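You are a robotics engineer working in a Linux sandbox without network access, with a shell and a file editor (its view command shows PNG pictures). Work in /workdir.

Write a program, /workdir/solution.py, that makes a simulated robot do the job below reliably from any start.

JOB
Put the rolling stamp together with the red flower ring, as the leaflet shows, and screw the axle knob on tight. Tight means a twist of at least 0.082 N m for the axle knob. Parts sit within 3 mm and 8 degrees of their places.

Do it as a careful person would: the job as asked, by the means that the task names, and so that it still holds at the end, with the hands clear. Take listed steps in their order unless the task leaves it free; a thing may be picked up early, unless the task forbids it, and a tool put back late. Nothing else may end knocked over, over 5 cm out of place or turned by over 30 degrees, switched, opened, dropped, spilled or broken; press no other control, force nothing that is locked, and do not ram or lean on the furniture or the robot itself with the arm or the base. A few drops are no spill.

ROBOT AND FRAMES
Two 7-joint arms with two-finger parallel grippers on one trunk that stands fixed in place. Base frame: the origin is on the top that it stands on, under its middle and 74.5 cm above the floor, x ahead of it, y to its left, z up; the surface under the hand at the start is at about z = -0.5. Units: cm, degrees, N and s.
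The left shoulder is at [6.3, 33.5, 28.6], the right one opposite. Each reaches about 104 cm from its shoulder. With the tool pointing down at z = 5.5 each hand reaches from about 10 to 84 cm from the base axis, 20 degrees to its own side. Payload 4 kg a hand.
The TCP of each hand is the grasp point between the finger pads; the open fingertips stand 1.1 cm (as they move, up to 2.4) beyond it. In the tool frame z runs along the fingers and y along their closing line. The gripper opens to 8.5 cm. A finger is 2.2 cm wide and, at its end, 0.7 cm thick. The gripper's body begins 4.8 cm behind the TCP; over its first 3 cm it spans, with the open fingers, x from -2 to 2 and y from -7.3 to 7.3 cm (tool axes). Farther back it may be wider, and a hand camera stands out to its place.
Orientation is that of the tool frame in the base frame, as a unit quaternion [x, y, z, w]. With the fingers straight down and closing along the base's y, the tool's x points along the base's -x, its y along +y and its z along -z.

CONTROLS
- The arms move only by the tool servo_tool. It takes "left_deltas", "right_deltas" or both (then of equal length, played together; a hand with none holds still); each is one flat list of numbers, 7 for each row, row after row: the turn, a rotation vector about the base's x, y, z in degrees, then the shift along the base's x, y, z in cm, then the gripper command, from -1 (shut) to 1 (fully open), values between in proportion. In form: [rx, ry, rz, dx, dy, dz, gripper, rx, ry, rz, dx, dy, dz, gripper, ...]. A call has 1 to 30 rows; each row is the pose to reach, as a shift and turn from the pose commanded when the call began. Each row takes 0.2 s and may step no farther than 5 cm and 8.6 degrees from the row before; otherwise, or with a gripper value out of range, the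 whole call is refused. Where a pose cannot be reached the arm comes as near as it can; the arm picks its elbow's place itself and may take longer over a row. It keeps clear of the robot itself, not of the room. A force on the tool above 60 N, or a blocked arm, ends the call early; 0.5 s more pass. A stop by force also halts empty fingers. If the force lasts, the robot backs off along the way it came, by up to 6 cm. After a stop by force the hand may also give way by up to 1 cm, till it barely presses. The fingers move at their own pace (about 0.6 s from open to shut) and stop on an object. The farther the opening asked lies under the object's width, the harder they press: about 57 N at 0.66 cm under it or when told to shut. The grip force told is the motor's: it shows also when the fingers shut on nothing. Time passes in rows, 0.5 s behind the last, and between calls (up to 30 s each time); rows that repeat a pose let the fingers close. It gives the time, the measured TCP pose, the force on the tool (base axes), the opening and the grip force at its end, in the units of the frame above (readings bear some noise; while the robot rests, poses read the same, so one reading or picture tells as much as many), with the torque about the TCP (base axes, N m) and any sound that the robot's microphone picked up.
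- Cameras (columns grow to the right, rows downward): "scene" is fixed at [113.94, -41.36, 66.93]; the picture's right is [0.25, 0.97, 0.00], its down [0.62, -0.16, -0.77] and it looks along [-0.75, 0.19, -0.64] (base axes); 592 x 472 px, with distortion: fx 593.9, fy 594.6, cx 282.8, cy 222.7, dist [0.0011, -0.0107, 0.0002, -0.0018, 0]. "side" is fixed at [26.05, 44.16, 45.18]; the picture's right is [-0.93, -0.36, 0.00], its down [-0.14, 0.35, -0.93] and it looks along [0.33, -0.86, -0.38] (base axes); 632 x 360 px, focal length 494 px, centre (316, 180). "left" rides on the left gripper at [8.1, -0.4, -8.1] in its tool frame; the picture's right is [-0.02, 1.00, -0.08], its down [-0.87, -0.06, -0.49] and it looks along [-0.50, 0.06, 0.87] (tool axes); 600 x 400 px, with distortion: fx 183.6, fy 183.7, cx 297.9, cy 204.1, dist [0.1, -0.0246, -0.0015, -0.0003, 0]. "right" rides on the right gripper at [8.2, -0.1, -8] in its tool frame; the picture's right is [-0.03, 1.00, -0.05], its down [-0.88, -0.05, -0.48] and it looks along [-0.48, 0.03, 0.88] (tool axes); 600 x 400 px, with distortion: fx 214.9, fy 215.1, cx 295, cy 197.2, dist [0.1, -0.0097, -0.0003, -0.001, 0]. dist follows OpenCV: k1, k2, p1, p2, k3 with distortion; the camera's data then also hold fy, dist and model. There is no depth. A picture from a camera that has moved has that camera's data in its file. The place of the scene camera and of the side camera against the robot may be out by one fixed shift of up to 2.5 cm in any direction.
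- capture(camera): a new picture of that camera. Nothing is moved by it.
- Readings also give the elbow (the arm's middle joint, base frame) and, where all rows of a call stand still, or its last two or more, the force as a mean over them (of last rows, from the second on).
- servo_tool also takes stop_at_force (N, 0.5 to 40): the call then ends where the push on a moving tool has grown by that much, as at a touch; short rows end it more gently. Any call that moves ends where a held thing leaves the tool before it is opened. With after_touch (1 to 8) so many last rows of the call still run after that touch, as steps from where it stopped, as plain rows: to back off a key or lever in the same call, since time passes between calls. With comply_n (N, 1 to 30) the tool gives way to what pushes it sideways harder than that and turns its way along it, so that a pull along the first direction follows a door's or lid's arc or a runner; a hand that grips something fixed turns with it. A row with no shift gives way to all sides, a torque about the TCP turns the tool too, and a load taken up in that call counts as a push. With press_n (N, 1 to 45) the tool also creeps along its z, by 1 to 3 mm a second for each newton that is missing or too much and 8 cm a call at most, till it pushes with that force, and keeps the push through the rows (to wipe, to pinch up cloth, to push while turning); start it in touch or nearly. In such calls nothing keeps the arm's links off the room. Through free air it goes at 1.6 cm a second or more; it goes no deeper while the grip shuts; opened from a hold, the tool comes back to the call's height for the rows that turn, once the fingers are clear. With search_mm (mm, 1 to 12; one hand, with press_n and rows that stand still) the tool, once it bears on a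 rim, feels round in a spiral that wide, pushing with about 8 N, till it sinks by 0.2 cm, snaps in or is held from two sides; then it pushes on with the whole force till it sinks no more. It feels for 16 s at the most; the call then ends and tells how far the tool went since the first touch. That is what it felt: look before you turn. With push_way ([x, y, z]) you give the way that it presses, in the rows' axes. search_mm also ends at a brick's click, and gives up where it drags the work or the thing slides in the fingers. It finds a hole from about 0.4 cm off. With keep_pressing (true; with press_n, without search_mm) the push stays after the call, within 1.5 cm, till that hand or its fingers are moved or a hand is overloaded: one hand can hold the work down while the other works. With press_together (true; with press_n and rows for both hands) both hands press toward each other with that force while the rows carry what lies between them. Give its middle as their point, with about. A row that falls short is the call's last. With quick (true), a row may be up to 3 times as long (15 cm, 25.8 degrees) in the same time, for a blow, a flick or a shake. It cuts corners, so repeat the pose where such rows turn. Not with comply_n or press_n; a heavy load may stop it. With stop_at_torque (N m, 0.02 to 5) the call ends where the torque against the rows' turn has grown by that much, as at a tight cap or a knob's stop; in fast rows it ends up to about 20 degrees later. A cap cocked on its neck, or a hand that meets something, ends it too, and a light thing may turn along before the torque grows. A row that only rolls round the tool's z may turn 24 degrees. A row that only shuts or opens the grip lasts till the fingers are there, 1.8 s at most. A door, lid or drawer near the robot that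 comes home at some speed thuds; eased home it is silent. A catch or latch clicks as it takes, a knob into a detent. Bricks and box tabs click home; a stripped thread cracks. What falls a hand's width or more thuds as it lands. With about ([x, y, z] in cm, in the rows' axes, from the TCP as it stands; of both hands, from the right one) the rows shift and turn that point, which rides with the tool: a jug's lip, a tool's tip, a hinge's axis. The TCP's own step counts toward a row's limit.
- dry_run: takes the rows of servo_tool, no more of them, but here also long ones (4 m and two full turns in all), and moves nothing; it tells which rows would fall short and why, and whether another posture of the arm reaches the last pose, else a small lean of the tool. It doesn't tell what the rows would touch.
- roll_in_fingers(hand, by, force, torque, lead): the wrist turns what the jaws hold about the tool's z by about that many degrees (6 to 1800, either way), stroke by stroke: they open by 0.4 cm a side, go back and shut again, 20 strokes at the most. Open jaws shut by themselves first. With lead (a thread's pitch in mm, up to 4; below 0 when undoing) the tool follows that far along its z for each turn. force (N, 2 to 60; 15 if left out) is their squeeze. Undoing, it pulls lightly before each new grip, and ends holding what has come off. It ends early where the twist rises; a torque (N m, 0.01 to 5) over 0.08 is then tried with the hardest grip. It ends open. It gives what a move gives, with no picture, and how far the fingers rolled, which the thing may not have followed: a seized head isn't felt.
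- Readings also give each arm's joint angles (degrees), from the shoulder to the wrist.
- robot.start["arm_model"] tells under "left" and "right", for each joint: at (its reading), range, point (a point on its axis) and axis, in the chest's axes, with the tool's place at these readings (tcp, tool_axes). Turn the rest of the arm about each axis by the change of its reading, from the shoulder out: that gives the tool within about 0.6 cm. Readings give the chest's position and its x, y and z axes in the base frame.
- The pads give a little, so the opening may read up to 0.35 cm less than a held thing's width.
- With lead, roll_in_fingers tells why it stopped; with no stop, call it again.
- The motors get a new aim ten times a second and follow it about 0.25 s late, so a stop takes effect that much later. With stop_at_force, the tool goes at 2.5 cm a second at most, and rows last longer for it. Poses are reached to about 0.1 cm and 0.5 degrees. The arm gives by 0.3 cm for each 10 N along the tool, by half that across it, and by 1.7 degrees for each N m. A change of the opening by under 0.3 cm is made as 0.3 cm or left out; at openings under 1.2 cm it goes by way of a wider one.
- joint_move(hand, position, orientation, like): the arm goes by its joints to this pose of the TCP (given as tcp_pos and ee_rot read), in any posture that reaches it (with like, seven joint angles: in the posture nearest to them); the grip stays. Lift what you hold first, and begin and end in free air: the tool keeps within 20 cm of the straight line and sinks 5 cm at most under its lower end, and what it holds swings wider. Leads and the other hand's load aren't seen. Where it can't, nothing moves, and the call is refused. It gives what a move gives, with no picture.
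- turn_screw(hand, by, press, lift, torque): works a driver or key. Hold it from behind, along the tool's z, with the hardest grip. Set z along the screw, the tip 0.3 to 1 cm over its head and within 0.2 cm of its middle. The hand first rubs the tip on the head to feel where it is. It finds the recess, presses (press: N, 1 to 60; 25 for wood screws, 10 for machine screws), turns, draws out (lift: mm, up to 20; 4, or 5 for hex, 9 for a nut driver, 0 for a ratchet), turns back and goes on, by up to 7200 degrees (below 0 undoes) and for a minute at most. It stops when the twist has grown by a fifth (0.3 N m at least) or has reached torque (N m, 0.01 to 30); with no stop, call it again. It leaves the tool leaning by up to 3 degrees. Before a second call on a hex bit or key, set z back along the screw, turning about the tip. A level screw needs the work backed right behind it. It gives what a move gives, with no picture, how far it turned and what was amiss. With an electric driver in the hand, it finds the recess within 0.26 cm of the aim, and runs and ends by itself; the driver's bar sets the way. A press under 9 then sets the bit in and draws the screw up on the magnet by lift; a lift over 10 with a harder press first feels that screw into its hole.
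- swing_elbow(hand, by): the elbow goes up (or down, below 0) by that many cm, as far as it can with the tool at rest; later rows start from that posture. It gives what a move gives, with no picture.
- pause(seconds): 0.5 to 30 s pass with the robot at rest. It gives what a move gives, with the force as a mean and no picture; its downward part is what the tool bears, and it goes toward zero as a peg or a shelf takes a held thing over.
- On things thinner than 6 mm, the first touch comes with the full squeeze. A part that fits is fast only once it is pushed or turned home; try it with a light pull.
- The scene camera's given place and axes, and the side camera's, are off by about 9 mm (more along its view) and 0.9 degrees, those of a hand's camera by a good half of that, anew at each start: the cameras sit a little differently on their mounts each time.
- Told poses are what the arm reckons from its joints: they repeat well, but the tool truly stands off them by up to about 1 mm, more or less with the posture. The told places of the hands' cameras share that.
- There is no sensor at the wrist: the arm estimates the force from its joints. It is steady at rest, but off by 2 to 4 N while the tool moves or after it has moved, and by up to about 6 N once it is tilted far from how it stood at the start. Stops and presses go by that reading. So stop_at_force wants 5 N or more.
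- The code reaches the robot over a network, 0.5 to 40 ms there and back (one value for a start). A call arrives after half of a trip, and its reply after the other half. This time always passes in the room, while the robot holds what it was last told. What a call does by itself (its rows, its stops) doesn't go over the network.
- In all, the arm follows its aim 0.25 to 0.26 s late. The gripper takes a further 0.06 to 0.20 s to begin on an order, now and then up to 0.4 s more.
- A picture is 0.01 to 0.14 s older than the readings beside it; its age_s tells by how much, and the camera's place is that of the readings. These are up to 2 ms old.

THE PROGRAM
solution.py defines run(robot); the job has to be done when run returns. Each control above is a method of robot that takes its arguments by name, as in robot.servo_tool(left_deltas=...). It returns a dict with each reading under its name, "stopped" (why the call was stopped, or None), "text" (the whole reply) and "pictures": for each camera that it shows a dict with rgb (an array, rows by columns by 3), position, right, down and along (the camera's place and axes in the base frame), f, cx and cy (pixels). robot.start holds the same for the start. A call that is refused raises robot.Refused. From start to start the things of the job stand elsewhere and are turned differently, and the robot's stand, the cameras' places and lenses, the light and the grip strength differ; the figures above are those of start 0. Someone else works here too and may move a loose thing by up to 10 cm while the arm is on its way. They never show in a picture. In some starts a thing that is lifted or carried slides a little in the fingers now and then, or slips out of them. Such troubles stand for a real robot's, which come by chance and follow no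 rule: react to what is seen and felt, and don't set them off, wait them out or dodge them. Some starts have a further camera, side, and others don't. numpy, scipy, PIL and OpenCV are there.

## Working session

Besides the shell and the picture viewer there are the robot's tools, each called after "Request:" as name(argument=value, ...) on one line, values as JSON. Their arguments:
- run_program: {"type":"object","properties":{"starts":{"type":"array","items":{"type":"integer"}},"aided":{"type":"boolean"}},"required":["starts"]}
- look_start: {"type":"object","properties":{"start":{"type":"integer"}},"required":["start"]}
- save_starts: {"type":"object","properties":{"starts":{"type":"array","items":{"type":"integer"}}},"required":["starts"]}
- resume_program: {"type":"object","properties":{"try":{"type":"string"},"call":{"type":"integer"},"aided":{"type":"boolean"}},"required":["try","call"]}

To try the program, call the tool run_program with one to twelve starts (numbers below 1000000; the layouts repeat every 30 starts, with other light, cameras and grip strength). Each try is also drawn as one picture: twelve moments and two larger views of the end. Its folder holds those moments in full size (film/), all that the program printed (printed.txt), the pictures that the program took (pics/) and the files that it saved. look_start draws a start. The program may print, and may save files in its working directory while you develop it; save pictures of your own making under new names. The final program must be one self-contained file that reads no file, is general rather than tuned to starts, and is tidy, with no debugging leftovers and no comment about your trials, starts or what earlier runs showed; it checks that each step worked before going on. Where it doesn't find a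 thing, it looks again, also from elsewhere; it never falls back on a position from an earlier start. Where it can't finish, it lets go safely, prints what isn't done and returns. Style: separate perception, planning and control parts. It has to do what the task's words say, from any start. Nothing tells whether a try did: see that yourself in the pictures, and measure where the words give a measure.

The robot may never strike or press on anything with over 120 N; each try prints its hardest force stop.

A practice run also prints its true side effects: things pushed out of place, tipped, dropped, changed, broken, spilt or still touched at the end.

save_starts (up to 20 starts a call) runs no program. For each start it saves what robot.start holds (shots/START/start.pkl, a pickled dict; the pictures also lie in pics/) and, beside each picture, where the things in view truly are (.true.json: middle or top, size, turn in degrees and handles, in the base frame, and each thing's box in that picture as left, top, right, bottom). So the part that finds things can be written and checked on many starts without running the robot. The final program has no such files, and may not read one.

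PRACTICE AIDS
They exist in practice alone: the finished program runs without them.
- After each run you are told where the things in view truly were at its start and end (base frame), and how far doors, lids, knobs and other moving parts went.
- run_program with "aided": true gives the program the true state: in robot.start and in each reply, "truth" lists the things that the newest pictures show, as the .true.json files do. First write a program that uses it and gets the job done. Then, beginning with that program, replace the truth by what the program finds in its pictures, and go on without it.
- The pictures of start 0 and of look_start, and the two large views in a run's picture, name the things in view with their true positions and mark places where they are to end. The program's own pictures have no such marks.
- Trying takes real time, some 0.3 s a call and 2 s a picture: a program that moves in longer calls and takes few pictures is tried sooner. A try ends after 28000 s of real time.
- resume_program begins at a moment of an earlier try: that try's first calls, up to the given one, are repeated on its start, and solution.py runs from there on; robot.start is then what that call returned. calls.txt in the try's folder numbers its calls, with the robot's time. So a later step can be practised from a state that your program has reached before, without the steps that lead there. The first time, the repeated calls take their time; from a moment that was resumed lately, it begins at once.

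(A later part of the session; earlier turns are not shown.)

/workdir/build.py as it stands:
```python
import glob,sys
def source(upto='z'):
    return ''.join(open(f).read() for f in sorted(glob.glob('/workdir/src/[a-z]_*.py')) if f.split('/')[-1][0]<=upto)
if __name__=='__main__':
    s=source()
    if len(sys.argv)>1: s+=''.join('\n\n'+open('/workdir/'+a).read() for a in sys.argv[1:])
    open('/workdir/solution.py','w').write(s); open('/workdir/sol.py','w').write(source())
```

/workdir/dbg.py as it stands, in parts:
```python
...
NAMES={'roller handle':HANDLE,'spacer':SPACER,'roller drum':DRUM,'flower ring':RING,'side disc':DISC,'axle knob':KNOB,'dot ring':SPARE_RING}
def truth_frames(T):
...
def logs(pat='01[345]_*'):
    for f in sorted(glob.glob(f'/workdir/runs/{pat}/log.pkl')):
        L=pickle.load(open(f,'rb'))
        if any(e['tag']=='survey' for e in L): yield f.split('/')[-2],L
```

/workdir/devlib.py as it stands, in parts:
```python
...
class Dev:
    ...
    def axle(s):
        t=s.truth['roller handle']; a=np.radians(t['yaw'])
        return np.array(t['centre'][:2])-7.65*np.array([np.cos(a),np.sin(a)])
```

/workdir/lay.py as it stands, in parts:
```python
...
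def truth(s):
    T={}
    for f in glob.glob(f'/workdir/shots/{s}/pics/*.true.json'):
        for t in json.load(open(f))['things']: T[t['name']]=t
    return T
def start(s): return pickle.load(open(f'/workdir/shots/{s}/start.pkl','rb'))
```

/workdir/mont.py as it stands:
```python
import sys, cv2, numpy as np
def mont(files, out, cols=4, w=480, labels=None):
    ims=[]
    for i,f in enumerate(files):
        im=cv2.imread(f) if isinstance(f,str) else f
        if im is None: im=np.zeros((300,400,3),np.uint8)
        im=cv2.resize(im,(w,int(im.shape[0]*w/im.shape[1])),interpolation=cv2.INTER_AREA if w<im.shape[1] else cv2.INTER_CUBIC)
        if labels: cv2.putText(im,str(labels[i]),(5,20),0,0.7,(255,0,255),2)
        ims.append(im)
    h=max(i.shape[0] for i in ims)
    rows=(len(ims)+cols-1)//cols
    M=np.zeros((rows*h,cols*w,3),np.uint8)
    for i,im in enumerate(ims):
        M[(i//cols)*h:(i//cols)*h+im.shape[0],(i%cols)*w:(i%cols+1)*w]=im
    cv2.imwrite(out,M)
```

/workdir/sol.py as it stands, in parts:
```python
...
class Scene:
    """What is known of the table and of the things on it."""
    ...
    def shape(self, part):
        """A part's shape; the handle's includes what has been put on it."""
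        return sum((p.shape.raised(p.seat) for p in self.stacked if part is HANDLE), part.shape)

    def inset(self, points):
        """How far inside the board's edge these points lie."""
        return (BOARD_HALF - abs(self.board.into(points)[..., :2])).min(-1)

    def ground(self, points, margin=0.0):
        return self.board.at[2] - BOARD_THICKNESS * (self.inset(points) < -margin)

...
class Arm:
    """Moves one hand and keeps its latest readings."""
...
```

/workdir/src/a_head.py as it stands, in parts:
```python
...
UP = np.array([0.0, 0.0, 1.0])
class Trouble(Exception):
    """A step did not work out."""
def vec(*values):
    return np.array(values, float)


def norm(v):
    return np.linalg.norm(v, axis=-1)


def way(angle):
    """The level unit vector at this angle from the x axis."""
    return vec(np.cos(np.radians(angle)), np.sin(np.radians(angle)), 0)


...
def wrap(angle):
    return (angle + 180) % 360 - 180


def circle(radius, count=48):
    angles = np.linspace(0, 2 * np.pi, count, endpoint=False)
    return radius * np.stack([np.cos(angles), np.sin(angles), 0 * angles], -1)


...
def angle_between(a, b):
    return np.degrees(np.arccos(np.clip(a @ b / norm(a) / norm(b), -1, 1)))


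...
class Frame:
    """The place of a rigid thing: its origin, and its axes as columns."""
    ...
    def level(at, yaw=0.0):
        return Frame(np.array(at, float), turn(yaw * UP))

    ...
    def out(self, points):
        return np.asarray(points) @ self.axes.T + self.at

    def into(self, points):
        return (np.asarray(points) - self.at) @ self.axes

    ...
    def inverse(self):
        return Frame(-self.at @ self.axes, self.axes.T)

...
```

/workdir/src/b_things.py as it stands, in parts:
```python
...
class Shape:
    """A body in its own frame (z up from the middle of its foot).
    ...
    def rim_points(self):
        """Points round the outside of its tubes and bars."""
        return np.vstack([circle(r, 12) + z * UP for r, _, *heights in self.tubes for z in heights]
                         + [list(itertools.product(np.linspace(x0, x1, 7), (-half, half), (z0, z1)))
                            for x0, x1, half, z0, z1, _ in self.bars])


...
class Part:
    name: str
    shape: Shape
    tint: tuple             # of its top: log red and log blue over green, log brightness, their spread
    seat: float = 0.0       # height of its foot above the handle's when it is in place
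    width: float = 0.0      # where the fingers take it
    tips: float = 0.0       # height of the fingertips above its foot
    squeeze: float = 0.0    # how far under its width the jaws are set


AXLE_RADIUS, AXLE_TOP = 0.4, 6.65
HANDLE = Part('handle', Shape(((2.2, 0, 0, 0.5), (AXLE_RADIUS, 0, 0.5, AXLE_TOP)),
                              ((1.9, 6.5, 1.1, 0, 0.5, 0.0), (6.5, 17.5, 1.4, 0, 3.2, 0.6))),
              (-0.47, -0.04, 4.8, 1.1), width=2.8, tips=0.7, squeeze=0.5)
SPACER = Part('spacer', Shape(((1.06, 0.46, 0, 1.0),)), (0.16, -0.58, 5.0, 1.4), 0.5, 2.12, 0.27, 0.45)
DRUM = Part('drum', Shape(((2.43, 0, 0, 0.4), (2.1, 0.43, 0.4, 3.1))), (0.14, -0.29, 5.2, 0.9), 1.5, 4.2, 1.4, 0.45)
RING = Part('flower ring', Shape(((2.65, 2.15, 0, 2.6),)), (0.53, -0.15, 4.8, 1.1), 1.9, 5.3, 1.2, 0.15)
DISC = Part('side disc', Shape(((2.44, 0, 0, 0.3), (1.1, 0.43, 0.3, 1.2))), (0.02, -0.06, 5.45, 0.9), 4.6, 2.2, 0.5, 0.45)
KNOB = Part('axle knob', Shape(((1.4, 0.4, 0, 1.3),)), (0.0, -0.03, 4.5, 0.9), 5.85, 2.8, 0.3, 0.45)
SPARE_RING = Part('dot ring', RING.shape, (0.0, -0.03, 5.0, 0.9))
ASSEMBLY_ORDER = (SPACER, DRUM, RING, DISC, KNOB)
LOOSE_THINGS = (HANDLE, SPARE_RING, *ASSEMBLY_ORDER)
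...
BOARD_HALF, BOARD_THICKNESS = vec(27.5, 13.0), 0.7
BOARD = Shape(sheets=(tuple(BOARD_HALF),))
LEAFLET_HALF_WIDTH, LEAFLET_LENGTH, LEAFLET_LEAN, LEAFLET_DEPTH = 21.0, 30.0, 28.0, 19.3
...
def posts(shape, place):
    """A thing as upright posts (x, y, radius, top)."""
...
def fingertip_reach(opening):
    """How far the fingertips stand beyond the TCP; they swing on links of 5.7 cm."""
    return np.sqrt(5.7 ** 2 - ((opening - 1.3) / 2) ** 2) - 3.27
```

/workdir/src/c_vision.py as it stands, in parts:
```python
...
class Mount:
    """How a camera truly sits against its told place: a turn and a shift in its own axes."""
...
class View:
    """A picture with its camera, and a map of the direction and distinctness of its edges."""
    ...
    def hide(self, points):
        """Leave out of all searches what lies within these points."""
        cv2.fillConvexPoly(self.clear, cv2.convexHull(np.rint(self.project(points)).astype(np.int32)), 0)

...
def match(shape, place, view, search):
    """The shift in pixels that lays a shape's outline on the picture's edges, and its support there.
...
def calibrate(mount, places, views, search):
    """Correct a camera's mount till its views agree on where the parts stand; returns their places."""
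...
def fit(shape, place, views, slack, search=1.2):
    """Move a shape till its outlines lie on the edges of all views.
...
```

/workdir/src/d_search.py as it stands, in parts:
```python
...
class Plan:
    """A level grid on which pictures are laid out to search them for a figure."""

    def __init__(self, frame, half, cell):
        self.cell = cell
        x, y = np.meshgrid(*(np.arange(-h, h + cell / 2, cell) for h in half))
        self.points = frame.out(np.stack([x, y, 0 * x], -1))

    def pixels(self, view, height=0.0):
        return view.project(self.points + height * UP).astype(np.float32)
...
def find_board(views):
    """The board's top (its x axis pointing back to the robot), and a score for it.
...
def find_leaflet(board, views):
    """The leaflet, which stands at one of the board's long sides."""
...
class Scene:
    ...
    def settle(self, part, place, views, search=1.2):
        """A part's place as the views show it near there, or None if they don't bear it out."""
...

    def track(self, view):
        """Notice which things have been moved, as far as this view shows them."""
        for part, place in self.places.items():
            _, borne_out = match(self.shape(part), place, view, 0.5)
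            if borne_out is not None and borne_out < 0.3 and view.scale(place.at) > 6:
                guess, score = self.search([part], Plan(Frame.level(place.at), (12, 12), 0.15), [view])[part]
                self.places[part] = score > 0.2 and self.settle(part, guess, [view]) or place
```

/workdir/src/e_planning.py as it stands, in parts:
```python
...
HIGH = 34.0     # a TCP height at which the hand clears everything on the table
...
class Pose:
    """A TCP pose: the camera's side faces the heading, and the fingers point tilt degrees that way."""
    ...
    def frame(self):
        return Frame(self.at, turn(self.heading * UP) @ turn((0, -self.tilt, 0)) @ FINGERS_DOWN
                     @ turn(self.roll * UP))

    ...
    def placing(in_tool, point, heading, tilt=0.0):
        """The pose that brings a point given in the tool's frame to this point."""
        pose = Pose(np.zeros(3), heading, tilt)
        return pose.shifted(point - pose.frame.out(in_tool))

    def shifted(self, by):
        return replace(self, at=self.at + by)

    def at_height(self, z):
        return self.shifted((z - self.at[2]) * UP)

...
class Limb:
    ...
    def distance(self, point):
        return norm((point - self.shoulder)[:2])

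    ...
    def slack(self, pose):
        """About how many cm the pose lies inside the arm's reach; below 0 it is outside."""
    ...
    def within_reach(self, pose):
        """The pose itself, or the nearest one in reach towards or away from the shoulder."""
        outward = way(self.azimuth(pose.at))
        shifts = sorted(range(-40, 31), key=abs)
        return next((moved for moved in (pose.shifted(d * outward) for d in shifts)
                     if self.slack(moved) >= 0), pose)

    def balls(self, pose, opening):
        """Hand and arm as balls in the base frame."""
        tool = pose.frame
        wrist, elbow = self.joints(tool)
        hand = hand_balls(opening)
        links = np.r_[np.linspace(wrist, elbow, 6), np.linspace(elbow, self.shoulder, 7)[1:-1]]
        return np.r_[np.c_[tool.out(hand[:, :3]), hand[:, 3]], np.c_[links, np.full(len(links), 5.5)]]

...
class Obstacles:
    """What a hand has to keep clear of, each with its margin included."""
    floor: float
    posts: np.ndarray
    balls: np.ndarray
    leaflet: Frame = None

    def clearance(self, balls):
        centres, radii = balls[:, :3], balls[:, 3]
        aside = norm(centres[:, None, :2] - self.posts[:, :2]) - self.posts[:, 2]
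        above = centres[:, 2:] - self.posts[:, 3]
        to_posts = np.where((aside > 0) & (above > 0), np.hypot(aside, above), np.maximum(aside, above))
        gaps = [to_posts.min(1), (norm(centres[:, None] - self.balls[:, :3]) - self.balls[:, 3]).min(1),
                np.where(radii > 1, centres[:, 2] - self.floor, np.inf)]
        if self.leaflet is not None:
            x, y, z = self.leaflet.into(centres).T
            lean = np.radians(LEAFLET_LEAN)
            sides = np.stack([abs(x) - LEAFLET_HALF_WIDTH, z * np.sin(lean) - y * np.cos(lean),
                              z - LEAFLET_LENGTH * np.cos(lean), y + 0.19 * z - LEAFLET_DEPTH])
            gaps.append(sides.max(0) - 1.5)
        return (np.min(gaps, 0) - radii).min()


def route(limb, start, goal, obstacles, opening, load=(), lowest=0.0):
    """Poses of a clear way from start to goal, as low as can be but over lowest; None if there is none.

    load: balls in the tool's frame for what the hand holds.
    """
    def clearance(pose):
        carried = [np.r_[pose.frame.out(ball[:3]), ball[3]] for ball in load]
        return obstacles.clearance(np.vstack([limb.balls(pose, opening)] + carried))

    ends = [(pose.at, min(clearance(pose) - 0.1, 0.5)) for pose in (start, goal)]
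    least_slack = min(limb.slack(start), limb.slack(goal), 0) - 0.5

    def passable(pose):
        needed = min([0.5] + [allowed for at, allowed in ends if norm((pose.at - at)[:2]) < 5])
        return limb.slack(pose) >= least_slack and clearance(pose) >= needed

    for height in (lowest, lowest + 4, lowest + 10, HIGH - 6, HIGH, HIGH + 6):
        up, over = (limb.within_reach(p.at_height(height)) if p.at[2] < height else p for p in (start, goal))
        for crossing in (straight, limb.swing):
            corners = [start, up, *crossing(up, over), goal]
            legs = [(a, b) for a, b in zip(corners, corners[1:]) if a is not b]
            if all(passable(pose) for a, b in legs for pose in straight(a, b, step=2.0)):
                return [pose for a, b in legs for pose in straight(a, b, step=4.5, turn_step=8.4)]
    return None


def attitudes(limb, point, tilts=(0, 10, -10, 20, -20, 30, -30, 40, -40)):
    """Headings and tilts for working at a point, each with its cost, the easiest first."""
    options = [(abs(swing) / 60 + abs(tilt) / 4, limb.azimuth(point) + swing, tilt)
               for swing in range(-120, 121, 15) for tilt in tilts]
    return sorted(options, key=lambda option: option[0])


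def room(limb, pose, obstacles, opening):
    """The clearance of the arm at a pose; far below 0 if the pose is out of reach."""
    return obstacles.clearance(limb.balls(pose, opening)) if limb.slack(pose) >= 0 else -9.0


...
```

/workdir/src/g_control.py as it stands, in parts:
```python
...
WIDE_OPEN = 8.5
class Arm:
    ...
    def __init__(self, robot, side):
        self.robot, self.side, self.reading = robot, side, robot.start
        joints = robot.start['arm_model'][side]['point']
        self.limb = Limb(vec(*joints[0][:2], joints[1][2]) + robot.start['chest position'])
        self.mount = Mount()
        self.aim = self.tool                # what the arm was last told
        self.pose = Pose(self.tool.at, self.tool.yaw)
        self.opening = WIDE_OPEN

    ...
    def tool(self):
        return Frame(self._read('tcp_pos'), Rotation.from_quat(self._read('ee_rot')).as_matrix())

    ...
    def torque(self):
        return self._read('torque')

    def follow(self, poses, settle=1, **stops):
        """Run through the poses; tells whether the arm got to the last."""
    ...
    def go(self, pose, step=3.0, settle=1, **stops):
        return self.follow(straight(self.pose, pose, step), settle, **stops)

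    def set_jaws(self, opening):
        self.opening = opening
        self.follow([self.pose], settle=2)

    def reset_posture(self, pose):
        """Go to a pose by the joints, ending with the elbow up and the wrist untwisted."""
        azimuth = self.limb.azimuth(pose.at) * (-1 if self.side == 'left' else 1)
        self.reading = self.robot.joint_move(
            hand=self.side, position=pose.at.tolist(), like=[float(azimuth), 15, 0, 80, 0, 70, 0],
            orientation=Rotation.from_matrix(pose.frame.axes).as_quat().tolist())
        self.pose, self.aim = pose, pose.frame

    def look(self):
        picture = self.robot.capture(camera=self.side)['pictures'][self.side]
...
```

```bash
cd /workdir && python - <<'EOF'
b=open('src/b_things.py').read()
b=b.replace("    squeeze: float = 0.0    # how far under its width the jaws are set\n","    squeeze: float = 0.0    # how far under its width the jaws are set\n    along: float = 0.0      # how far from its axis, along x, it is taken\n")
b=b.replace("width=2.8, tips=0.7, squeeze=0.5)","width=2.8, tips=0.7, squeeze=0.6, along=9.5)")
open('src/b_things.py','w').write(b)
p=open('src/e_planning.py').read()
p=p.replace('''    leaflet: Frame = None

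    def clearance(self, balls):''','''    leaflet: Frame
    doubt: float = 1.0      # of the leaflet's place

    def beside(self, limb, pose, opening):
        """The same with the other arm at this pose."""
        return replace(self, balls=limb.balls(pose, opening) + (0, 0, 0, 1.0))

    def clearance(self, balls):''')
p=p.replace('''    posts: np.ndarray
    balls: np.ndarray
    leaflet: Frame
    doubt: float = 1.0      # of the leaflet's place
''','''    posts: np.ndarray
    leaflet: Frame
    doubt: float            # of the leaflet's place
    balls: np.ndarray = field(default_factory=lambda: np.zeros((0, 4)))
''')
i=p.index("        gaps = [to_posts.min(1)"); j=p.index("def route(")
p=p[:i]+'''        to_balls = norm(centres[:, None] - self.balls[:, :3]) - self.balls[:, 3]
        x, y, z = self.leaflet.into(centres).T
        lean = np.radians(LEAFLET_LEAN)
        to_leaflet = np.max([abs(x) - LEAFLET_HALF_WIDTH, z * np.sin(lean) - y * np.cos(lean),
                             z - LEAFLET_LENGTH * np.cos(lean), y + 0.19 * z - LEAFLET_DEPTH], 0) - self.doubt
        to_floor = np.where(radii > 1, centres[:, 2] - self.floor, np.inf)
        return (np.c_[to_posts, to_balls, to_leaflet, to_floor].min(1) - radii).min()


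def as_balls(points):
    return np.c_[points, np.full(len(points), 0.3)]


'''+p[j:]
p=p.replace('''def route(limb, start, goal, obstacles, opening, load=(), lowest=0.0):''','''def route(limb, start, goal, obstacles, opening, load, lowest):''')
p=p.replace('''    load: balls in the tool's frame for what the hand holds.''','''    load: points of what the hand holds, in the tool's frame.''')
p=p.replace('''        carried = [np.r_[pose.frame.out(ball[:3]), ball[3]] for ball in load]
        return obstacles.clearance(np.vstack([limb.balls(pose, opening)] + carried))
''','''        return obstacles.clearance(np.r_[limb.balls(pose, opening), as_balls(pose.frame.out(load))])
''')
i=p.index("def attitudes(")
p=p[:i]+'''def room(limb, pose, obstacles, opening, reserve=0.0):
    """The clearance of the arm at a pose; far below 0 if the pose is out of reach."""
    return obstacles.clearance(limb.balls(pose, opening)) if limb.slack(pose) >= reserve else -9.0


# ======================================================================================
# Planning: looks, grips and places to work at
# ======================================================================================

UNDER_CAMERA = vec(8.2, 0, 9)   # a spot of the tool's frame that the camera sees straight along the fingers
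GRIP_TILTS = (0, 10, -10, 20, -20, 30, -30, 37, -37, 45, -45)
HANDLE_END = replace(HANDLE, along=14.5)


def attitudes(limb, point, tilts=GRIP_TILTS, wish=(0, 0)):
    """Headings and tilts for working at a point, each with its cost; the nearest to the wish first."""
    return sorted((abs(swing - wish[0]) / 60 + abs(tilt - wish[1]) / 4, limb.azimuth(point) + swing, tilt)
                  for swing in range(-135, 136, 15) for tilt in tilts)


def lengthwise(limb, handle, part, tilts=GRIP_TILTS):
    """The attitudes in which the fingers close across the handle's grip."""
    azimuth = limb.azimuth(handle.out((part.along, 0, 0)))
    swings = wrap(handle.yaw - azimuth + vec(0, 180))
    return sorted((abs(swing) / 60 + abs(tilt) / 20, azimuth + swing, tilt) for swing in swings for tilt in tilts)


def plan_look(limb, point, spot, wish, obstacles, opening):
    """A clear pose that has the point at this spot of the tool's frame, or higher; None if there is none."""
    for _, heading, tilt in attitudes(limb, point, wish=wish):
        pose = Pose.placing(spot, point, heading, tilt)
        pose = pose.at_height(max(pose.at[2], obstacles.floor + 11))
        if room(limb, pose, obstacles, opening) >= 1.0:
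            return pose
    return None


def gripping(part, place, heading, tilt, scene):
    """The pose at which the fingers close on a part, and how far up its side their tips then are."""
    axis, reach = place.axes[:, 2], fingertip_reach(part.width)
    lean = Pose(place.at, heading, tilt).frame.axes[:, 0] @ axis
    off_middle = -0.6 * np.clip(lean / 0.4, -1, 1)
    height = part.tips + (1.1 - abs(off_middle)) * abs(lean)
    pose = Pose.placing((off_middle, 0, reach), place.out((part.along, 0, height)), heading, tilt)
    corners = pose.frame.out([(x, side * (part.width / 2 + y), reach)
                              for x in (-1.1, 0, 1.1) for y in (0, 1.5) for side in (-1, 1)])
    lift = max(0.0, (scene.ground(corners, margin=0.2) + 0.15 - corners[:, 2]).max())
    return pose.shifted(lift * axis), height + lift


def looks_before(grip, part, place, floor):
    """Two poses to look at a part from: one with the camera over it, one just over the grip."""
    over = Pose.placing(UNDER_CAMERA, place.out((part.along, 0, part.shape.height)), grip.heading, grip.tilt)
    return over.at_height(max(over.at[2], floor + 10)), grip.shifted((part.shape.height - part.tips + 1.5) * UP)


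def grips(limb, part, place, scene, obstacles, tilts=GRIP_TILTS):
    """The poses in which the part can be looked at and taken, each with its cost, the best first."""
    found, opening = [], part.width + 1.6
    options = lengthwise(limb, place, part, tilts) if part.along else attitudes(limb, place.at, tilts)
    for cost, heading, tilt in options:
        grip, tips = gripping(part, place, heading, tilt, scene)
        askew = abs(90 - angle_between(grip.frame.axes[:, 1], place.axes[:, 2]))
        if askew > 6 or tips > part.shape.height - 0.25 or (found and cost > min(found)[0] + 3):
            continue
        gap = room(limb, grip, obstacles, opening)
        if gap >= 0.15 and all(room(limb, look, obstacles, opening) >= 0.3
                               for look in looks_before(grip, part, place, obstacles.floor)):
            found.append((cost + askew / 4 + 5 * (tips - part.tips) + max(1.5 - gap, 0), heading, tilt))
    return [gripping(part, place, heading, tilt, scene)[0] for _, heading, tilt in sorted(found)]


def board_spots(scene, step):
    x, y = (np.arange(-half, half + 0.1, step) for half in BOARD_HALF - 3.5)
    return scene.board.out([(*spot, 0) for spot in itertools.product(x, y)])


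def plan_lay_down(limb, part, held, scene, obstacles):
    """The pose that stands a held part on a free spot where it can be taken from straight above."""
    axis = held.axes[:, 2]
    tilt = np.degrees(np.arctan2(axis[0], -axis[2]))
    for spot in sorted(board_spots(scene, 2.0), key=lambda spot: abs(limb.distance(spot) - 48 - tilt / 3)):
        place = Frame.level(spot)
        if obstacles.clearance(as_balls(place.out(part.shape.rim_points()))) < 3.0:
            continue
        for _, heading, _ in attitudes(limb, spot, (tilt,)):
            pose = Pose.placing(held.at, spot, heading, tilt)
            if room(limb, pose, obstacles, part.width + 1.6, 1.0) >= 1.0:
                if grips(limb, part, place, scene, obstacles, (0,)):
                    return pose
                break
    return None


@dataclass
class Station:
    """How the arms work on the handle at one place."""
    heading: float          # of the hand that puts the parts on
    hold: Pose              # of the hand that keeps the handle from turning
    stroke: tuple           # the headings from and to which the knob is turned


def over_axle(handle, heading):
    """The pose that has the camera straight over the axle."""
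    return Pose.placing(UNDER_CAMERA, handle.at + AXLE_TOP * UP, heading)


def backed_off(pose, by=8.0):
    return pose.shifted(-by * pose.frame.axes[:, 2])


def plan_station(worker, helper, handle, scene, obstacles, reserve=0.0):
    """How both arms can work on the handle at this place; None if they can't."""
    if (scene.inset(handle.out([(0, 0, 0), (12, 0, 0)])) < (1.5 + reserve / 2, 0.5)).any():
        return None
    azimuth = worker.azimuth(handle.at)
    headings = azimuth + np.arange(-130, 131, 10)

    def clear(pose, obstacles, opening):
        return room(worker, pose, obstacles, opening, reserve) >= 0.5 + reserve / 2

    best = 0, None
    for _, heading, tilt in lengthwise(helper, handle, HANDLE_END, (30, -30, 40, -40, 20, -20, 50)):
        hold = gripping(HANDLE_END, handle, heading, tilt, scene)[0]
        if min(room(helper, pose, obstacles, 5.5, reserve) for pose in (hold, backed_off(hold))) < 0.5 + reserve / 2:
            continue
        shared = obstacles.beside(helper, hold, 5.5)
        turnable = [clear(Pose(handle.at + 8.5 * UP, h), shared, 3.8) for h in headings]
        runs = [[h for h, _ in run] for ok, run in itertools.groupby(zip(headings, turnable), lambda x: x[1]) if ok]
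        run = max(runs, key=len, default=[0])
        low = max(run[0], min(azimuth - 75, run[-1] - 150))
        high = min(run[-1], low + 150)
        if high - low < max(70 + 20 * reserve, best[0] + 1):
            continue
        for work in sorted((h for h in run if low + 40 <= h <= high), key=lambda h: abs(h - azimuth - 20)):
            if clear(over_axle(handle, work), shared, 6.9) and all(
                    clear(Pose(handle.at + z * UP, work), obstacles, opening) for z, opening in ((3, 3.1), (5, 6.3))):
                best = high - low, Station(work, hold, (high, low))
                break
        if best[0] > 149:
            break
    return best[1]


def plan_relocation(worker, helper, scene, obstacles):
    """A grip on the handle, and the nearest place to carry it to where both arms can work on it."""
    now = scene.places[HANDLE]
    options = grips(worker, HANDLE, now, scene, obstacles)
    places = [Frame.level(spot, now.yaw + swing) for spot in board_spots(scene, 2.7) for swing in range(-180, 180, 15)]
    places.sort(key=lambda place: norm(place.at - now.at) + abs(wrap(place.yaw - now.yaw)) / 12)
    body = scene.shape(HANDLE).rim_points()
    for (reserve, gap), place in itertools.product(((2.0, 3.0), (0.7, 1.5)), places):
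        if (scene.inset(place.out((14, 0, 0))) < 1 or worker.slack(Pose(place.at + 14 * UP, worker.azimuth(place.at))) < reserve
                or obstacles.clearance(as_balls(place.out(body))) < gap):
            continue
        for grip in options:
            put = carried_to(worker, grip.frame.inverse() @ now, grip, place)
            if room(worker, put, obstacles, HANDLE.width + 1.6, 0.7) >= 0.7:
                if plan_station(worker, helper, place, scene, obstacles, reserve):
                    return grip, place
                break
    return None


def carried_to(limb, held, grip, place):
    """The pose, tilted like the grip, that brings what is held to this place."""
    azimuth = limb.azimuth(place.at)
    heading = azimuth + wrap(grip.heading + place.yaw - (grip.frame @ held).yaw - azimuth)
    return Pose.placing(held.at, place.at, heading, grip.tilt)
'''
open('src/e_planning.py','w').write(p)
EOF
python build.py; cat > t7.py <<'EOF'
from dbg import *
import time, lay, sys
class R: pass
def world(s):
    T={}
    for k in (s,s+30):
        try: T={**lay.truth(k),**T}
        except Exception: pass
    for name,L in LOGS:
        if int(name.split('start')[1])%30==s: T={**L[-1]['truth'],**T}
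    F=truth_frames(T); r=R(); r.start=lay.start(s)
    if 'project board' not in F or 'rolling stamp leaflet' not in F: return None
    sc=Scene(F['project board'],F['rolling stamp leaflet']); sc.places={NAMES[n]:f for n,f in F.items() if n in NAMES}
    arms=sorted((Arm(r,h) for h in('left','right')),key=lambda a:a.limb.distance(sc.board.at))
    return sc,arms
LOGS=[(n,L[-1:]) for n,L in logs()]
def obst(sc,arms,*out):
    P=sc.posts(*out)+[(0,0,8,100)]+[(*a.limb.shoulder[:2],4.6,20) for a in arms]
    return Obstacles(sc.board.at[2],np.array(P),sc.leaflet,1.0)
if __name__=='__main__':
  for s in range(30):
    W=world(s)
    if W is None: print(s,'no truth'); continue
    sc,arms=W; w,o=arms; t=time.time()
    az=o.limb.azimuth(o.pose.at); p=o.limb.shoulder+34*way(az); p[2]=HIGH; park=o.limb.within_reach(Pose(p,az))
    st=plan_station(w.limb,o.limb,sc.places[HANDLE],sc,obst(sc,arms,HANDLE)); msg=''
    if st is None:
        r=plan_relocation(w.limb,o.limb,sc,obst(sc,arms,HANDLE))
        if r is None: msg='NO STATION'
        else:
            old=sc.places[HANDLE]; sc.places[HANDLE]=r[1]; msg='move %.0f cm %.0f deg (tilt %d)'%(norm(r[1].at-old.at),wrap(r[1].yaw-old.yaw),r[0].tilt)
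            st=plan_station(w.limb,o.limb,sc.places[HANDLE],sc,obst(sc,arms,HANDLE))
    if st: msg+=' stroke %.0f hold tilt %d'%(st.stroke[0]-st.stroke[1],st.hold.tilt)
    G=[]
    for part in ASSEMBLY_ORDER:
        if part not in sc.places: G.append('?'); continue
        ob=obst(sc,arms,part).beside(o.limb,park,8.5); g=grips(w.limb,part,sc.places[part],sc,ob); 
        txt='NONE(%.0f)'%w.limb.distance(sc.places[part].at) if not g else '%d'%g[0].tilt
        if g and g[0].tilt: txt+='' if plan_lay_down(w.limb,part,g[0].frame.inverse()@sc.places[part],sc,ob) else 'NOLAY'
        G.append(txt); del sc.places[part]
    print(s,w.side,msg,G,'%.1fs'%(time.time()-t))
EOF
python t7.py
```

```text
0 right  stroke 150 hold tilt 40 ['0', '0', '0', '-10', '0'] 0.3s
1 right move 2 cm -135 deg (tilt 0) stroke 150 hold tilt -20 ['-10', '30', '0', '0', '0'] 5.3s
2 no truth
3 left  stroke 150 hold tilt 40 ['0', '0', '-30', '-20', '-20'] 0.4s
4 left  stroke 150 hold tilt -20 ['0', '-20', '0', '0', '-10'] 0.3s
5 right  stroke 150 hold tilt 40 ['10', '0', '0', '0', '0'] 0.3s
6 left move 10 cm -135 deg (tilt 0) stroke 150 hold tilt 40 ['0', '-20', '0', '0', '0'] 1.1s
7 left move 6 cm -75 deg (tilt 0) stroke 150 hold tilt -20 ['10', '0', '0', '0', '0'] 2.8s
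8 right move 13 cm 0 deg (tilt 10) stroke 150 hold tilt 40 ['0', '0', '0', '0', '0'] 0.4s
9 left  stroke 150 hold tilt 40 ['0', '0', '0', '0', '0'] 0.3s
10 right move 2 cm 15 deg (tilt 0) stroke 150 hold tilt -30 ['0', '0', '0', '0', '10'] 0.8s
11 right move 5 cm 0 deg (tilt 0) stroke 150 hold tilt -20 ['30', '0', '10', '0', '20'] 0.5s
12 left  stroke 150 hold tilt 40 ['0', '0', '-20', '0', '-20'] 0.3s
13 left move 17 cm 30 deg (tilt -10) stroke 150 hold tilt 40 ['0', '0', '0', '-20', '0'] 0.7s
14 left  stroke 150 hold tilt 40 ['0', '0', '0', '-10', '-20'] 0.3s
15 left move 12 cm -180 deg (tilt -10) stroke 150 hold tilt -20 ['20', '0', '0', '0', '0'] 2.2s
16 right move 12 cm -30 deg (tilt 10) stroke 150 hold tilt 40 ['0', '0', '0', 'NONE(54)', '0'] 0.4s
17 no truth
18 left move 4 cm -120 deg (tilt 0) stroke 150 hold tilt 40 ['0', '0', '0', '0', '0'] 1.2s
19 left  stroke 150 hold tilt -30 ['0', '-20', '0', '0', '0'] 0.3s
20 right move 4 cm 30 deg (tilt 0) stroke 150 hold tilt -20 ['0', '0', '10', '-10', '0'] 0.8s
21 right move 23 cm -75 deg (tilt 0) stroke 150 hold tilt 40 ['0', '0', '0', '0', '0'] 2.9s
22 right  stroke 150 hold tilt 40 ['0', '10', '0', '0', '0'] 0.3s
23 left move 1 cm 135 deg (tilt 0) stroke 150 hold tilt 40 ['0', '-10', '0', '0', '-30'] 1.1s
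24 right move 16 cm -15 deg (tilt 0) stroke 150 hold tilt -20 ['10', '20', '0', '0', '0'] 1.6s
25 left move 1 cm 60 deg (tilt 0) stroke 150 hold tilt 40 ['0', '0', '0', '-10', '0'] 0.4s
26 left move 1 cm -90 deg (tilt 0) stroke 150 hold tilt -20 ['0', '0', '30', '0', '10'] 1.8s
27 left move 0 cm -15 deg (tilt 0) stroke 150 hold tilt -30 ['0', '0', '-20', '0', '0'] 0.5s
28 left move 2 cm 45 deg (tilt 0) stroke 150 hold tilt -20 ['0', '0', '0', '0', '-20'] 0.5s
29 left  stroke 150 hold tilt -20 ['0', '20', '0', '0', '0'] 0.3s
```

```bash
cd /workdir && cat > src/h_job.py <<'EOF'


# ======================================================================================
# Control: the job
# ======================================================================================

SURVEY = (  # where along the board to look, and the swing and tilt of the hand for it
    (22, -50, 20), (22, 50, -10), (8, 70, 0), (8, 0, 30), (-8, 0, -20), (-8, -70, 0), (-22, -40, -10), (-22, 50, 20))
TAP_OFFSETS = [np.zeros(3)] * 2 + [*circle(0.06, 6), *circle(0.12, 10), *circle(0.19, 14)]
KNOB_START, THREAD_PITCH = 6.63, 0.125
TIGHT = 0.16    # twice the twist asked for, as the arm feels it only roughly


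class Job:
    """The worker finds, fetches and mounts the parts; the helper holds the handle for the knob."""

    def __init__(self, robot):
        self.robot = robot
        self.worker, self.helper = Arm(robot, 'left'), Arm(robot, 'right')
        self.scene = None
        self.leaflet_doubt = 5.0
        self.part = self.held = None    # what the worker holds, and its place in the tool's frame
        self.held_mark = None           # where its outline lay in the picture when it was taken
        self.holding_handle = False

    def attempt(self, step, *arguments, tries=6):
        for remaining in reversed(range(tries)):
            try:
                return step(*arguments)
            except Trouble as trouble:
                if not remaining:
                    raise
                print(f'{trouble}; trying again')
                self.let_go()

    # ---- moving and looking ------------------------------------------------------------

    def still_things(self, *left_out):
        trunk = [(0, 0, 8, 100)] + [(*arm.limb.shoulder[:2], 4.6, 20) for arm in (self.worker, self.helper)]
        scene = self.scene
        return Obstacles(scene.board.at[2], np.array(trunk + scene.posts(*left_out)), scene.leaflet, self.leaflet_doubt)

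    def obstacles(self, arm, *left_out):
        other = self.helper if arm is self.worker else self.worker
        return self.still_things(*left_out).beside(other.limb, other.pose, other.opening)

    def travel(self, arm, goal, lowest=9.5):
        load = np.zeros((0, 3))
        if arm is self.worker and self.part:
            load = self.held.out(self.scene.shape(self.part).rim_points())
        poses = route(arm.limb, arm.pose, goal, self.obstacles(arm), arm.opening, load,
                      self.scene.board.at[2] + lowest)
        if poses is None:
            raise Trouble(f'the {arm.side} hand has no clear way')
        if not arm.follow(poses, settle=2):
            raise Trouble(f"the {arm.side} hand did not arrive ({arm.reading['stopped']})")

    def look_from(self, pose, lowest=9.5):
        """The worker's view from a pose; it checks what is held and what has been moved."""
        self.travel(self.worker, pose, lowest)
        view = self.worker.look()
        if self.part:
            self.check_hold(view)
            view.hide((view.tool @ self.held).out(self.scene.shape(self.part).rim_points()))
        self.scene.track(view)
        return view

    def look_round(self, sights, spot):
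        """Views of points, each with a wish for the hand's swing and tilt."""
        views = []
        for point, *wish in sights:
            pose = plan_look(self.worker.limb, point, spot, wish, self.obstacles(self.worker), self.worker.opening)
            if pose:
                views.append(self.look_from(pose))
        if not views:
            raise Trouble('there is nowhere to look from')
        return views

    def park(self, arm):
        return arm.limb.within_reach(Pose(vec(*(arm.limb.shoulder + 34 * way(arm.home))[:2], HIGH), arm.home))

    # ---- finding the things ------------------------------------------------------------

    def find_table(self):
        arms = self.worker, self.helper
        views = [View(self.robot.start['pictures']['scene'])]
        for swing in (0, 25, -25):
            for arm in arms:
                azimuth = arm.home + swing * (1 if swing == 0 else np.sign(-arm.home or 1) * np.sign(swing) * 0.6)
                arm.reset_posture(Pose(vec(*(arm.limb.shoulder + 50 * way(azimuth))[:2], HIGH), azimuth, 25))
                views.append(arm.look())
            board, score = find_board(views)
            if score > 0.28:
                break
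        else:
            raise Trouble('the board with the parts was not found')
        self.scene = Scene(board, find_leaflet(board, views))
        self.worker, self.helper = sorted(arms, key=lambda arm: arm.limb.distance(board.at))
        self.helper.go(self.park(self.helper))

    def survey(self):
        """Find all things, the board's height and how the worker's camera sits."""
        scene = self.scene
        scene.places = {}
        views = self.look_round([(scene.board.out((x, 0, 0)), *wish) for x, *wish in SURVEY], (2, 0, 16))
        found = scene.search(LOOSE_THINGS, Plan(scene.board, BOARD_HALF + 13, 0.15), views)
        places = {part: place for part, (place, _) in found.items()}
        for search in (1.8, 0.5):
            places = calibrate(self.worker.mount, places, views, search)
        level = np.median([place.at[2] for place in places.values()])
        board = scene.board.shifted((level - scene.board.at[2]) * UP)
        scene.board, _ = fit(BOARD, board, views, (1.5, 1.5, 0.001, 0.001, 0.001, 1.5), search=1.6)
        scene.leaflet, self.leaflet_doubt = find_leaflet(scene.board, views), 1.0
        scene.places = places
        for view in views:
            scene.track(view)

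    def find_again(self, part):
        """Look for a part round where it was last, then over the whole board."""
        scene, last = self.scene, self.scene.places[part]
        near = [(last.at, swing, 10) for swing in (-70, 0, 70)]
        everywhere = [(scene.board.out((x, y, 0)), 0, 20) for x, y in itertools.product((24, 0, -24), (-9, 9))]
        for sights, plan in ((near, Plan(Frame.level((*last.at[:2], scene.board.at[2])), (16, 16), 0.15)),
                             (everywhere, Plan(scene.board, BOARD_HALF + 20, 0.15))):
            views = self.look_round(sights, (4, 0, 16))
            place = scene.settle(part, scene.search([part], plan, views)[part][0], views)
            if place:
                scene.places[part] = place
                return
        raise Trouble(f'the {part.name} was not found')

    # ---- taking and putting down -------------------------------------------------------

    def locate(self, part):
        """Look at a part till the hand is over it and it is where it was expected; returns the grip."""
        scene, worker = self.scene, self.worker
        for _ in range(5):
            expected = scene.places[part]
            options = grips(worker.limb, part, expected, scene, self.obstacles(worker, part))
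            if not options:
                raise Trouble(f'the {part.name} is out of reach')
            grip, worker.opening = options[0], part.width + 1.6
            views = [self.look_from(pose) for pose in looks_before(grip, part, expected, scene.board.at[2])]
            if scene.places[part] is not expected:
                continue
            place = scene.measure(part, views)
            if place is None:
                self.find_again(part)
                continue
            scene.places[part] = place
            if norm(place.at - expected.at) < 0.8 and angle_between(place.axes[:, 2], expected.axes[:, 2]) < 7:
                heading = grip.heading + (wrap(place.yaw - expected.yaw) if part is HANDLE else 0)
                return gripping(part, place, heading, grip.tilt, scene)[0]
        raise Trouble(f'the {part.name} is not where it is seen')

    def take(self, part):
        worker, scene = self.worker, self.scene
        grip = self.locate(part)
        place = scene.places[part]
        if not (worker.go(grip.shifted(1.5 * UP), step=1.5, settle=0)
                and worker.go(grip, step=0.4, settle=2, stop_at_force=8)):
            raise Trouble(f'the fingers met something beside the {part.name}')
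        worker.set_jaws(part.width - part.squeeze)
        view = worker.look()
        shift, borne_out = match(scene.shape(part), place, view, 0.5)
        if abs(worker.width - part.width) > 0.3 or (part is not HANDLE and (borne_out or 0) < 0.35):
            raise Trouble(f'the {part.name} is not in the fingers')
        self.part, self.held = part, view.tool.inverse() @ place
        if part is not HANDLE:
            seen, _ = fit(part.shape, place, [view], (0.3, 0.3, 0.001, 0.001, 0.001, 0.001), search=0.4)
            self.held = self.held.shifted((view.tool.into(seen.at) - self.held.at) * (0, 1, 0))
            self.held_mark, _ = match(part.shape, view.tool @ self.held, view, 0.3)
        del scene.places[part]

    def check_hold(self, view):
        if self.part is HANDLE:
            return
        shift, borne_out = match(self.part.shape, view.tool @ self.held, view, 1.0)
        if (borne_out or 0) < 0.35:
            raise Trouble(f'the {self.part.name} is no longer in the fingers')
        if norm(shift - self.held_mark) > 1.5:
            raise Trouble(f'the {self.part.name} has slid in the fingers')

    def put_down(self, pose):
        worker, part = self.worker, self.part
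        carrying_height = pose.at[2] - self.scene.board.at[2] + 4
        self.travel(worker, pose.shifted(2.0 * UP), carrying_height)
        worker.go(pose, step=0.3, stop_at_force=6)
        self.scene.places[part] = self.release()

    def release(self):
        """Open and lift the worker's hand; returns where the part was."""
        worker = self.worker
        place = worker.tool @ self.held
        worker.set_jaws(self.part.width + 1.0)
        self.part = self.held = None
        worker.go(worker.pose.shifted(1.5 * UP), step=0.75, settle=0)
        worker.go(worker.limb.within_reach(worker.pose.at_height(self.scene.board.at[2] + 12)))
        return Frame.level((*place.at[:2], self.scene.ground(place.at)), place.yaw)

    def lay_down(self):
        """Stand what the worker holds on a free spot of the board."""
        pose = plan_lay_down(self.worker.limb, self.part, self.held, self.scene, self.obstacles(self.worker))
        if pose is None:
            raise Trouble(f'there is no free spot for the {self.part.name}')
        self.put_down(pose)

    def take_upright(self, part):
        """Take a part so that its axis lies along the fingers, standing it elsewhere first if need be."""
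        for _ in range(3):
            self.take(part)
            if angle_between(self.held.axes[:, 2], -UP) < 3 and self.worker.pose.tilt == 0:
                return
            self.lay_down()
        raise Trouble(f'the {part.name} cannot be taken from straight above')

    def let_go(self):
        """Empty both hands without harm, after a step went wrong."""
        if self.holding_handle:
            self.free_handle()
        worker = self.worker
        if self.part:
            if (match(self.part.shape, worker.tool @ self.held, worker.look(), 1.0)[1] or 0) > 0.35:
                self.lay_down()
            else:
                part = self.part
                self.scene.places[part] = self.release()
        elif self.scene:
            worker.set_jaws(max(worker.opening, min(worker.width + 1.0, WIDE_OPEN)))
            worker.go(worker.limb.within_reach(worker.pose.at_height(max(worker.pose.at[2], self.scene.board.at[2] + 12))))

    # ---- the handle --------------------------------------------------------------------

    def station(self):
        """The plan for working on the handle, which is first moved if both arms can't reach it."""
        scene, limbs = self.scene, (self.worker.limb, self.helper.limb)
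        for _ in range(3):
            station = plan_station(*limbs, scene.places[HANDLE], scene, self.still_things(HANDLE))
            if station:
                return station
            move = plan_relocation(*limbs, scene, self.still_things(HANDLE))
            if move is None:
                break
            self.take(HANDLE)
            self.put_down(carried_to(self.worker.limb, self.held, self.worker.pose, move[1]))
        raise Trouble('there is no place where both hands reach the handle')

    def measure_axle(self, station):
        """The handle's place, as exactly as the camera gives it from straight above."""
        scene = self.scene
        carrying_height = self.held.at[2] + 4
        for _ in range(3):
            expected = scene.places[HANDLE]
            view = self.look_from(over_axle(expected, station.heading), carrying_height)
            place = scene.measure(HANDLE, [view])
            if place is None:
                break
            scene.places[HANDLE] = place
            if norm(place.at - expected.at) < 1.0:
                return place
        raise Trouble('the handle is not where it was')

    def hold_handle(self, station):
        helper = self.helper
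        helper.opening = 5.5
        self.travel(helper, backed_off(station.hold), lowest=20)
        self.holding_handle = True
        if not helper.go(station.hold, step=1.0, stop_at_force=9):
            raise Trouble('the fingers met something beside the handle')
        helper.set_jaws(HANDLE.width - 0.4)
        if abs(helper.width - HANDLE.width) > 0.25:
            raise Trouble('the handle is not in the fingers')

    def free_handle(self):
        helper = self.helper
        helper.set_jaws(5.5)
        helper.go(backed_off(helper.pose), step=1.5)
        self.holding_handle = False
        self.travel(helper, self.park(helper), lowest=20)

    # ---- assembling --------------------------------------------------------------------

    def at_axle(self, handle, heading, height, offset=0.0):
        """The pose that has the held part's foot on the axle's line at this height."""
        return Pose.placing(self.held.at, handle.at + offset + height * UP, heading)

    def thread_on(self, handle, heading):
        """Tap the held part on the axle till it goes over it, and lower it to its seat."""
        worker, part = self.worker, self.part
        entry = DRUM.seat + DRUM.shape.height if part is RING else AXLE_TOP
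        self.look_from(self.at_axle(handle, heading, AXLE_TOP + 1.2))
        for offset in TAP_OFFSETS:
            worker.go(self.at_axle(handle, heading, entry + 0.3, offset), step=1.0)
            below = self.at_axle(handle, heading, entry - 0.55, offset)
            if worker.go(below, step=0.12, stop_at_force=6) and worker.tool.at[2] < below.at[2] + 0.2:
                worker.go(self.at_axle(handle, heading, part.seat + 0.05, offset), step=0.3, stop_at_force=7)
                return
        raise Trouble(f'the {part.name} does not go on')

    def check_seat(self, part, heading):
        """Look whether a part that has been let go sits in its place."""
        scene = self.scene
        handle = scene.places[HANDLE]
        seat = handle.shifted(part.seat * UP)
        view = self.look_from(Pose.placing((2, 0, 5.5), handle.at + AXLE_TOP * UP, heading))
        place, borne_out = fit(part.shape, seat, [view], (0.03, 0.03, 1.0, 3, 3, 0.001))
        if borne_out < 0.35 or abs(place.at[2] - seat.at[2]) > 0.3:
            raise Trouble(f'the {part.name} is not in its place')

    def mount(self, part):
        station = self.station()
        self.take_upright(part)
        self.thread_on(self.measure_axle(station), station.heading)
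        self.scene.places[part] = self.release()
        del self.scene.places[part]
        self.scene.stacked.append(part)
        self.check_seat(part, station.heading)

    def screw_on_knob(self):
        worker, station = self.worker, self.station()
        self.take_upright(KNOB)
        self.measure_axle(station)
        self.hold_handle(station)
        handle = self.measure_axle(station)
        self.look_from(self.at_axle(handle, station.heading, AXLE_TOP + 1.2))
        worker.go(self.at_axle(handle, station.heading, KNOB_START - 0.08), step=0.15, stop_at_force=7)
        worker.opening = KNOB.width - 0.3
        height = KNOB_START - 0.08
        while True:
            first = worker.pose.heading
            headings = np.linspace(first, station.stroke[1], int((first - station.stroke[1]) / 8) + 2)[1:]
            worker.follow([self.at_axle(handle, h, max(height - (first - h) / 360 * THREAD_PITCH, KNOB.seat - 0.05))
                           for h in headings], settle=2, stop_at_torque=0.3)
            height -= (first - worker.pose.heading) / 360 * THREAD_PITCH
            gripped = worker.torque[2]
            stopped = worker.reading['stopped']
            worker.set_jaws(KNOB.width + 1.0)
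            twist = gripped - worker.torque[2]
            print(round(height, 2), round(twist, 3), round(gripped, 2), worker.force, stopped)
            if twist > TIGHT or height < KNOB.seat - 0.4:
                break
            worker.go(self.at_axle(handle, station.stroke[0], max(height, KNOB.seat - 0.05)))
            worker.set_jaws(KNOB.width - 0.3)
        self.release()
        self.scene.stacked.append(KNOB)
        self.free_handle()
        self.check_seat(KNOB, station.heading)


def run(robot):
    job = Job(robot)
    job.find_table()
    job.attempt(job.survey)
    for part in ASSEMBLY_ORDER[:-1]:
        job.attempt(job.mount, part)
    job.attempt(job.screw_on_knob)
    job.travel(job.worker, job.park(job.worker))
EOF
python - <<'EOF'
d=open('/workdir/src/d_search.py').read()
d=d.replace('''    def track(self, view):''','''    def measure(self, part, views):
        """A part's exact place from close views, the first of them from over it; None if it is not there."""
        place = self.settle(part, self.places[part], views)
        if place is None or place.tilt > 5:
            return place
        level = min(self.board.at[2] - vec(0, BOARD_THICKNESS), key=lambda z: abs(z - place.at[2]))
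        place = Frame.level((*place.at[:2], level), place.yaw)
        shape = Shape(((AXLE_RADIUS, 0, AXLE_TOP - 0.8, AXLE_TOP),)) if part is HANDLE and len(views) == 1 else self.shape(part)
        return fit(shape, place, views[:1], (0.2, 0.2, 0.001, 0.001, 0.001, 0.001), search=0.15)[0]

    def track(self, view):''')
open('/workdir/src/d_search.py','w').write(d)
g=open('/workdir/src/g_control.py').read()
g=g.replace("        self.mount = Mount()\n","        self.home = self.limb.azimuth(self.tool.at)\n        self.mount = Mount()\n")
g=g.replace("        self.pose, self.aim = pose, pose.frame\n","        self.pose, self.aim = pose, pose.frame\n        self.follow([pose])\n")
open('/workdir/src/g_control.py','w').write(g)
EOF
cat > dev_log.py <<'EOF'
import pickle, time, traceback, os
_run=run
NAMES={'roller handle':HANDLE,'spacer':SPACER,'roller drum':DRUM,'flower ring':RING,'side disc':DISC,'axle knob':KNOB,'dot ring':SPARE_RING}
LOG=[]; TR={}; JOB=[None]; TXT=[]
def note(*a): TXT.append(' '.join(str(x) for x in a))
class Spy:
    def __init__(s,robot): s.r=robot; s.start=robot.start; s.Refused=robot.Refused; s.n=0; s.last=robot.start
    def __getattr__(s,name):
        def call(**kw):
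            r=getattr(s.r,name)(**kw); s.n+=1
            for t in r.get('truth',[]) or []: TR[t['name']]=t
            if name=='capture':
                j=JOB[0]; h=kw['camera']; a=j.worker if j.worker.side==h else j.helper
                LOG.append(dict(n=s.n,pic=r['pictures'][h],h=h,r={k:v for k,v in a.reading.items() if k not in('pictures','truth')},truth={t['name']:t for t in r.get('truth',[]) or []},
                    mount=a.mount.error.copy(),part=j.part and j.part.name,held=j.held and (j.held.at,j.held.axes),stack=[f.name for f in traceback.extract_stack()[:-1] if f.name not in('call','look','attempt','run','<module>')][-4:],
                    places=j.scene and {p.name:(f.at,f.axes) for p,f in j.scene.places.items()},stacked=j.scene and [p.name for p in j.scene.stacked],board=j.scene and (j.scene.board.at,j.scene.board.axes),leaflet=j.scene and (j.scene.leaflet.at,j.scene.leaflet.axes)))
                note(s.n,'pic',LOG[-1]['stack'])
            else:
                s.last=r; h='left' if 'left_deltas' in kw or kw.get('hand')=='left' else 'right'
                extra=[l for l in r['text'].split('\n') if not l.startswith(('clock','left_','right_','chest','left joints','right joints'))]
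                note(s.n,h[0],'t',r['clock'],[f.name for f in traceback.extract_stack()[:-1] if f.name not in('call','follow','attempt','run','<module>')][-2:],r[h+'_tcp_pos'],'F',r[h+'_force'],'T',r[h+'_torque'][2],'w',r[h+'_gripper_width'],r[h+'_gripper_force'],r['stopped'] or '',extra if r['stopped'] else '')
            return r
        return call
_init=Job.__init__
def init(self,robot): JOB[0]=self; _init(self,robot)
Job.__init__=init
_print=print
def print(*a): note('PRINT',*a); _print(*a)
def wrap_method(cls,name,after):
    f=getattr(cls,name)
    def g(self,*a,**k):
        r=f(self,*a,**k); after(self,r,*a); return r
    setattr(cls,name,g)
def true_at(part):
    for n,p in NAMES.items():
        if p is part and n in TR:
            t=TR[n]; at=vec(*t['centre'][:2],t['foot_top_z'][0])
            return at-(7.65*way(t['yaw']) if part is HANDLE else 0)
def _m(self,r,part,views):
    t=true_at(part); note('   measure',part.name,None if r is None else (r.at.round(2),round(r.tilt),None if t is None else (r.at-t).round(2)))
wrap_method(Scene,'measure',_m)
_match=match
def _ch(self,r,view):
    if self.part is not HANDLE:
        s,b=match(self.part.shape,view.tool@self.held,view,1.0); note('   hold',self.held.at.round(3),(s-self.held_mark).round(2),round(b,2))
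wrap_method(Job,'check_hold',_ch)
def run(robot):
    t=time.time(); s=Spy(robot)
    try: _run(s)
    except Exception: note(traceback.format_exc()); _print(traceback.format_exc()[-600:])
    finally:
        _print('calls',s.n,'pics',len(LOG),'clock',s.last['clock'],'real %.0f'%(time.time()-t))
        pickle.dump(LOG,open('log.pkl','wb')); open('trace.txt','w').write('\n'.join(TXT)+'\n')
EOF
python build.py dev_log.py && python -c "import solution"
```

```text
(no output)
```

Request:
run_program(starts=[9], aided=true)

```text
start 9: the program ran to its end; ended at 185 s after 113 calls; force stops 0; side effects: roller spacer is still touched; picture: runs/016_start9/film.png
truly, at the start (base frame, cm): roller handle middle [51.2, 24.1, 3.7], turned -147.0 degrees; spacer middle [65.7, 26.5, 0.9], turned 113.0 degrees; roller drum middle [71.4, 36.0, 1.9], turned -125.0 degrees; flower ring middle [34.1, 29.6, 1.7], turned 38.0 degrees; side disc middle [54.1, 10.7, 1.0], turned 56.0 degrees; axle knob middle [51.0, 32.9, 1.0], turned 131.0 degrees; rolling stamp leaflet middle [53.8, -5.0, 13.0], turned -174.0 degrees; project board middle [54.3, 22.2, 0.0], turned -172.0 degrees
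truly, at the end (base frame, cm): roller handle middle [51.2, 24.1, 3.7], turned -147.0 degrees; spacer middle [49.8, 26.1, 13.9], turned 131.0 degrees; roller drum middle [71.4, 36.0, 1.9], turned -125.0 degrees; flower ring middle [34.1, 29.6, 1.7], turned 38.0 degrees; side disc middle [54.1, 10.7, 1.0], turned 56.0 degrees; axle knob middle [51.0, 32.9, 1.0], turned 131.0 degrees; project board middle [54.3, 22.2, 0.0], turned -172.0 degrees; dot ring middle [72.1, 17.5, 1.7], turned -172.0 degrees; rolling stamp leaflet middle [53.8, -5.0, 13.0], turned -174.0 degrees
the handle is not where it was; trying again
the handle is not where it was; trying again
the handle is not where it was; trying again
the handle is not where it was; trying again
the handle is not where it was; trying again
Traceback (most recent call last):
  File "solution.py", line 1538, in run
    try: _run(s)
         ~~~~^^^
  File "solution.py", line 1485, in run
    job.attempt(job.mount, part)
    ~~~~~~~~~~~^^^^^^^^^^^^^^^^^
  File "solution.py", line 1159, in attempt
    return step(*arguments)
  File "solution.py", line 1443, in mount
    self.thread_on(self.measure_axle(station), station.heading)
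                   ~~~~~~~~~~~~~~~~~^^^^^^^^^
  File "solution.py", line 1391, in measure_axle
    raise Trouble('the handle is not where it was')
<run_path>.Trouble: the handle is not where it was

calls 113 pics 39 clock 184.6 real 158
```

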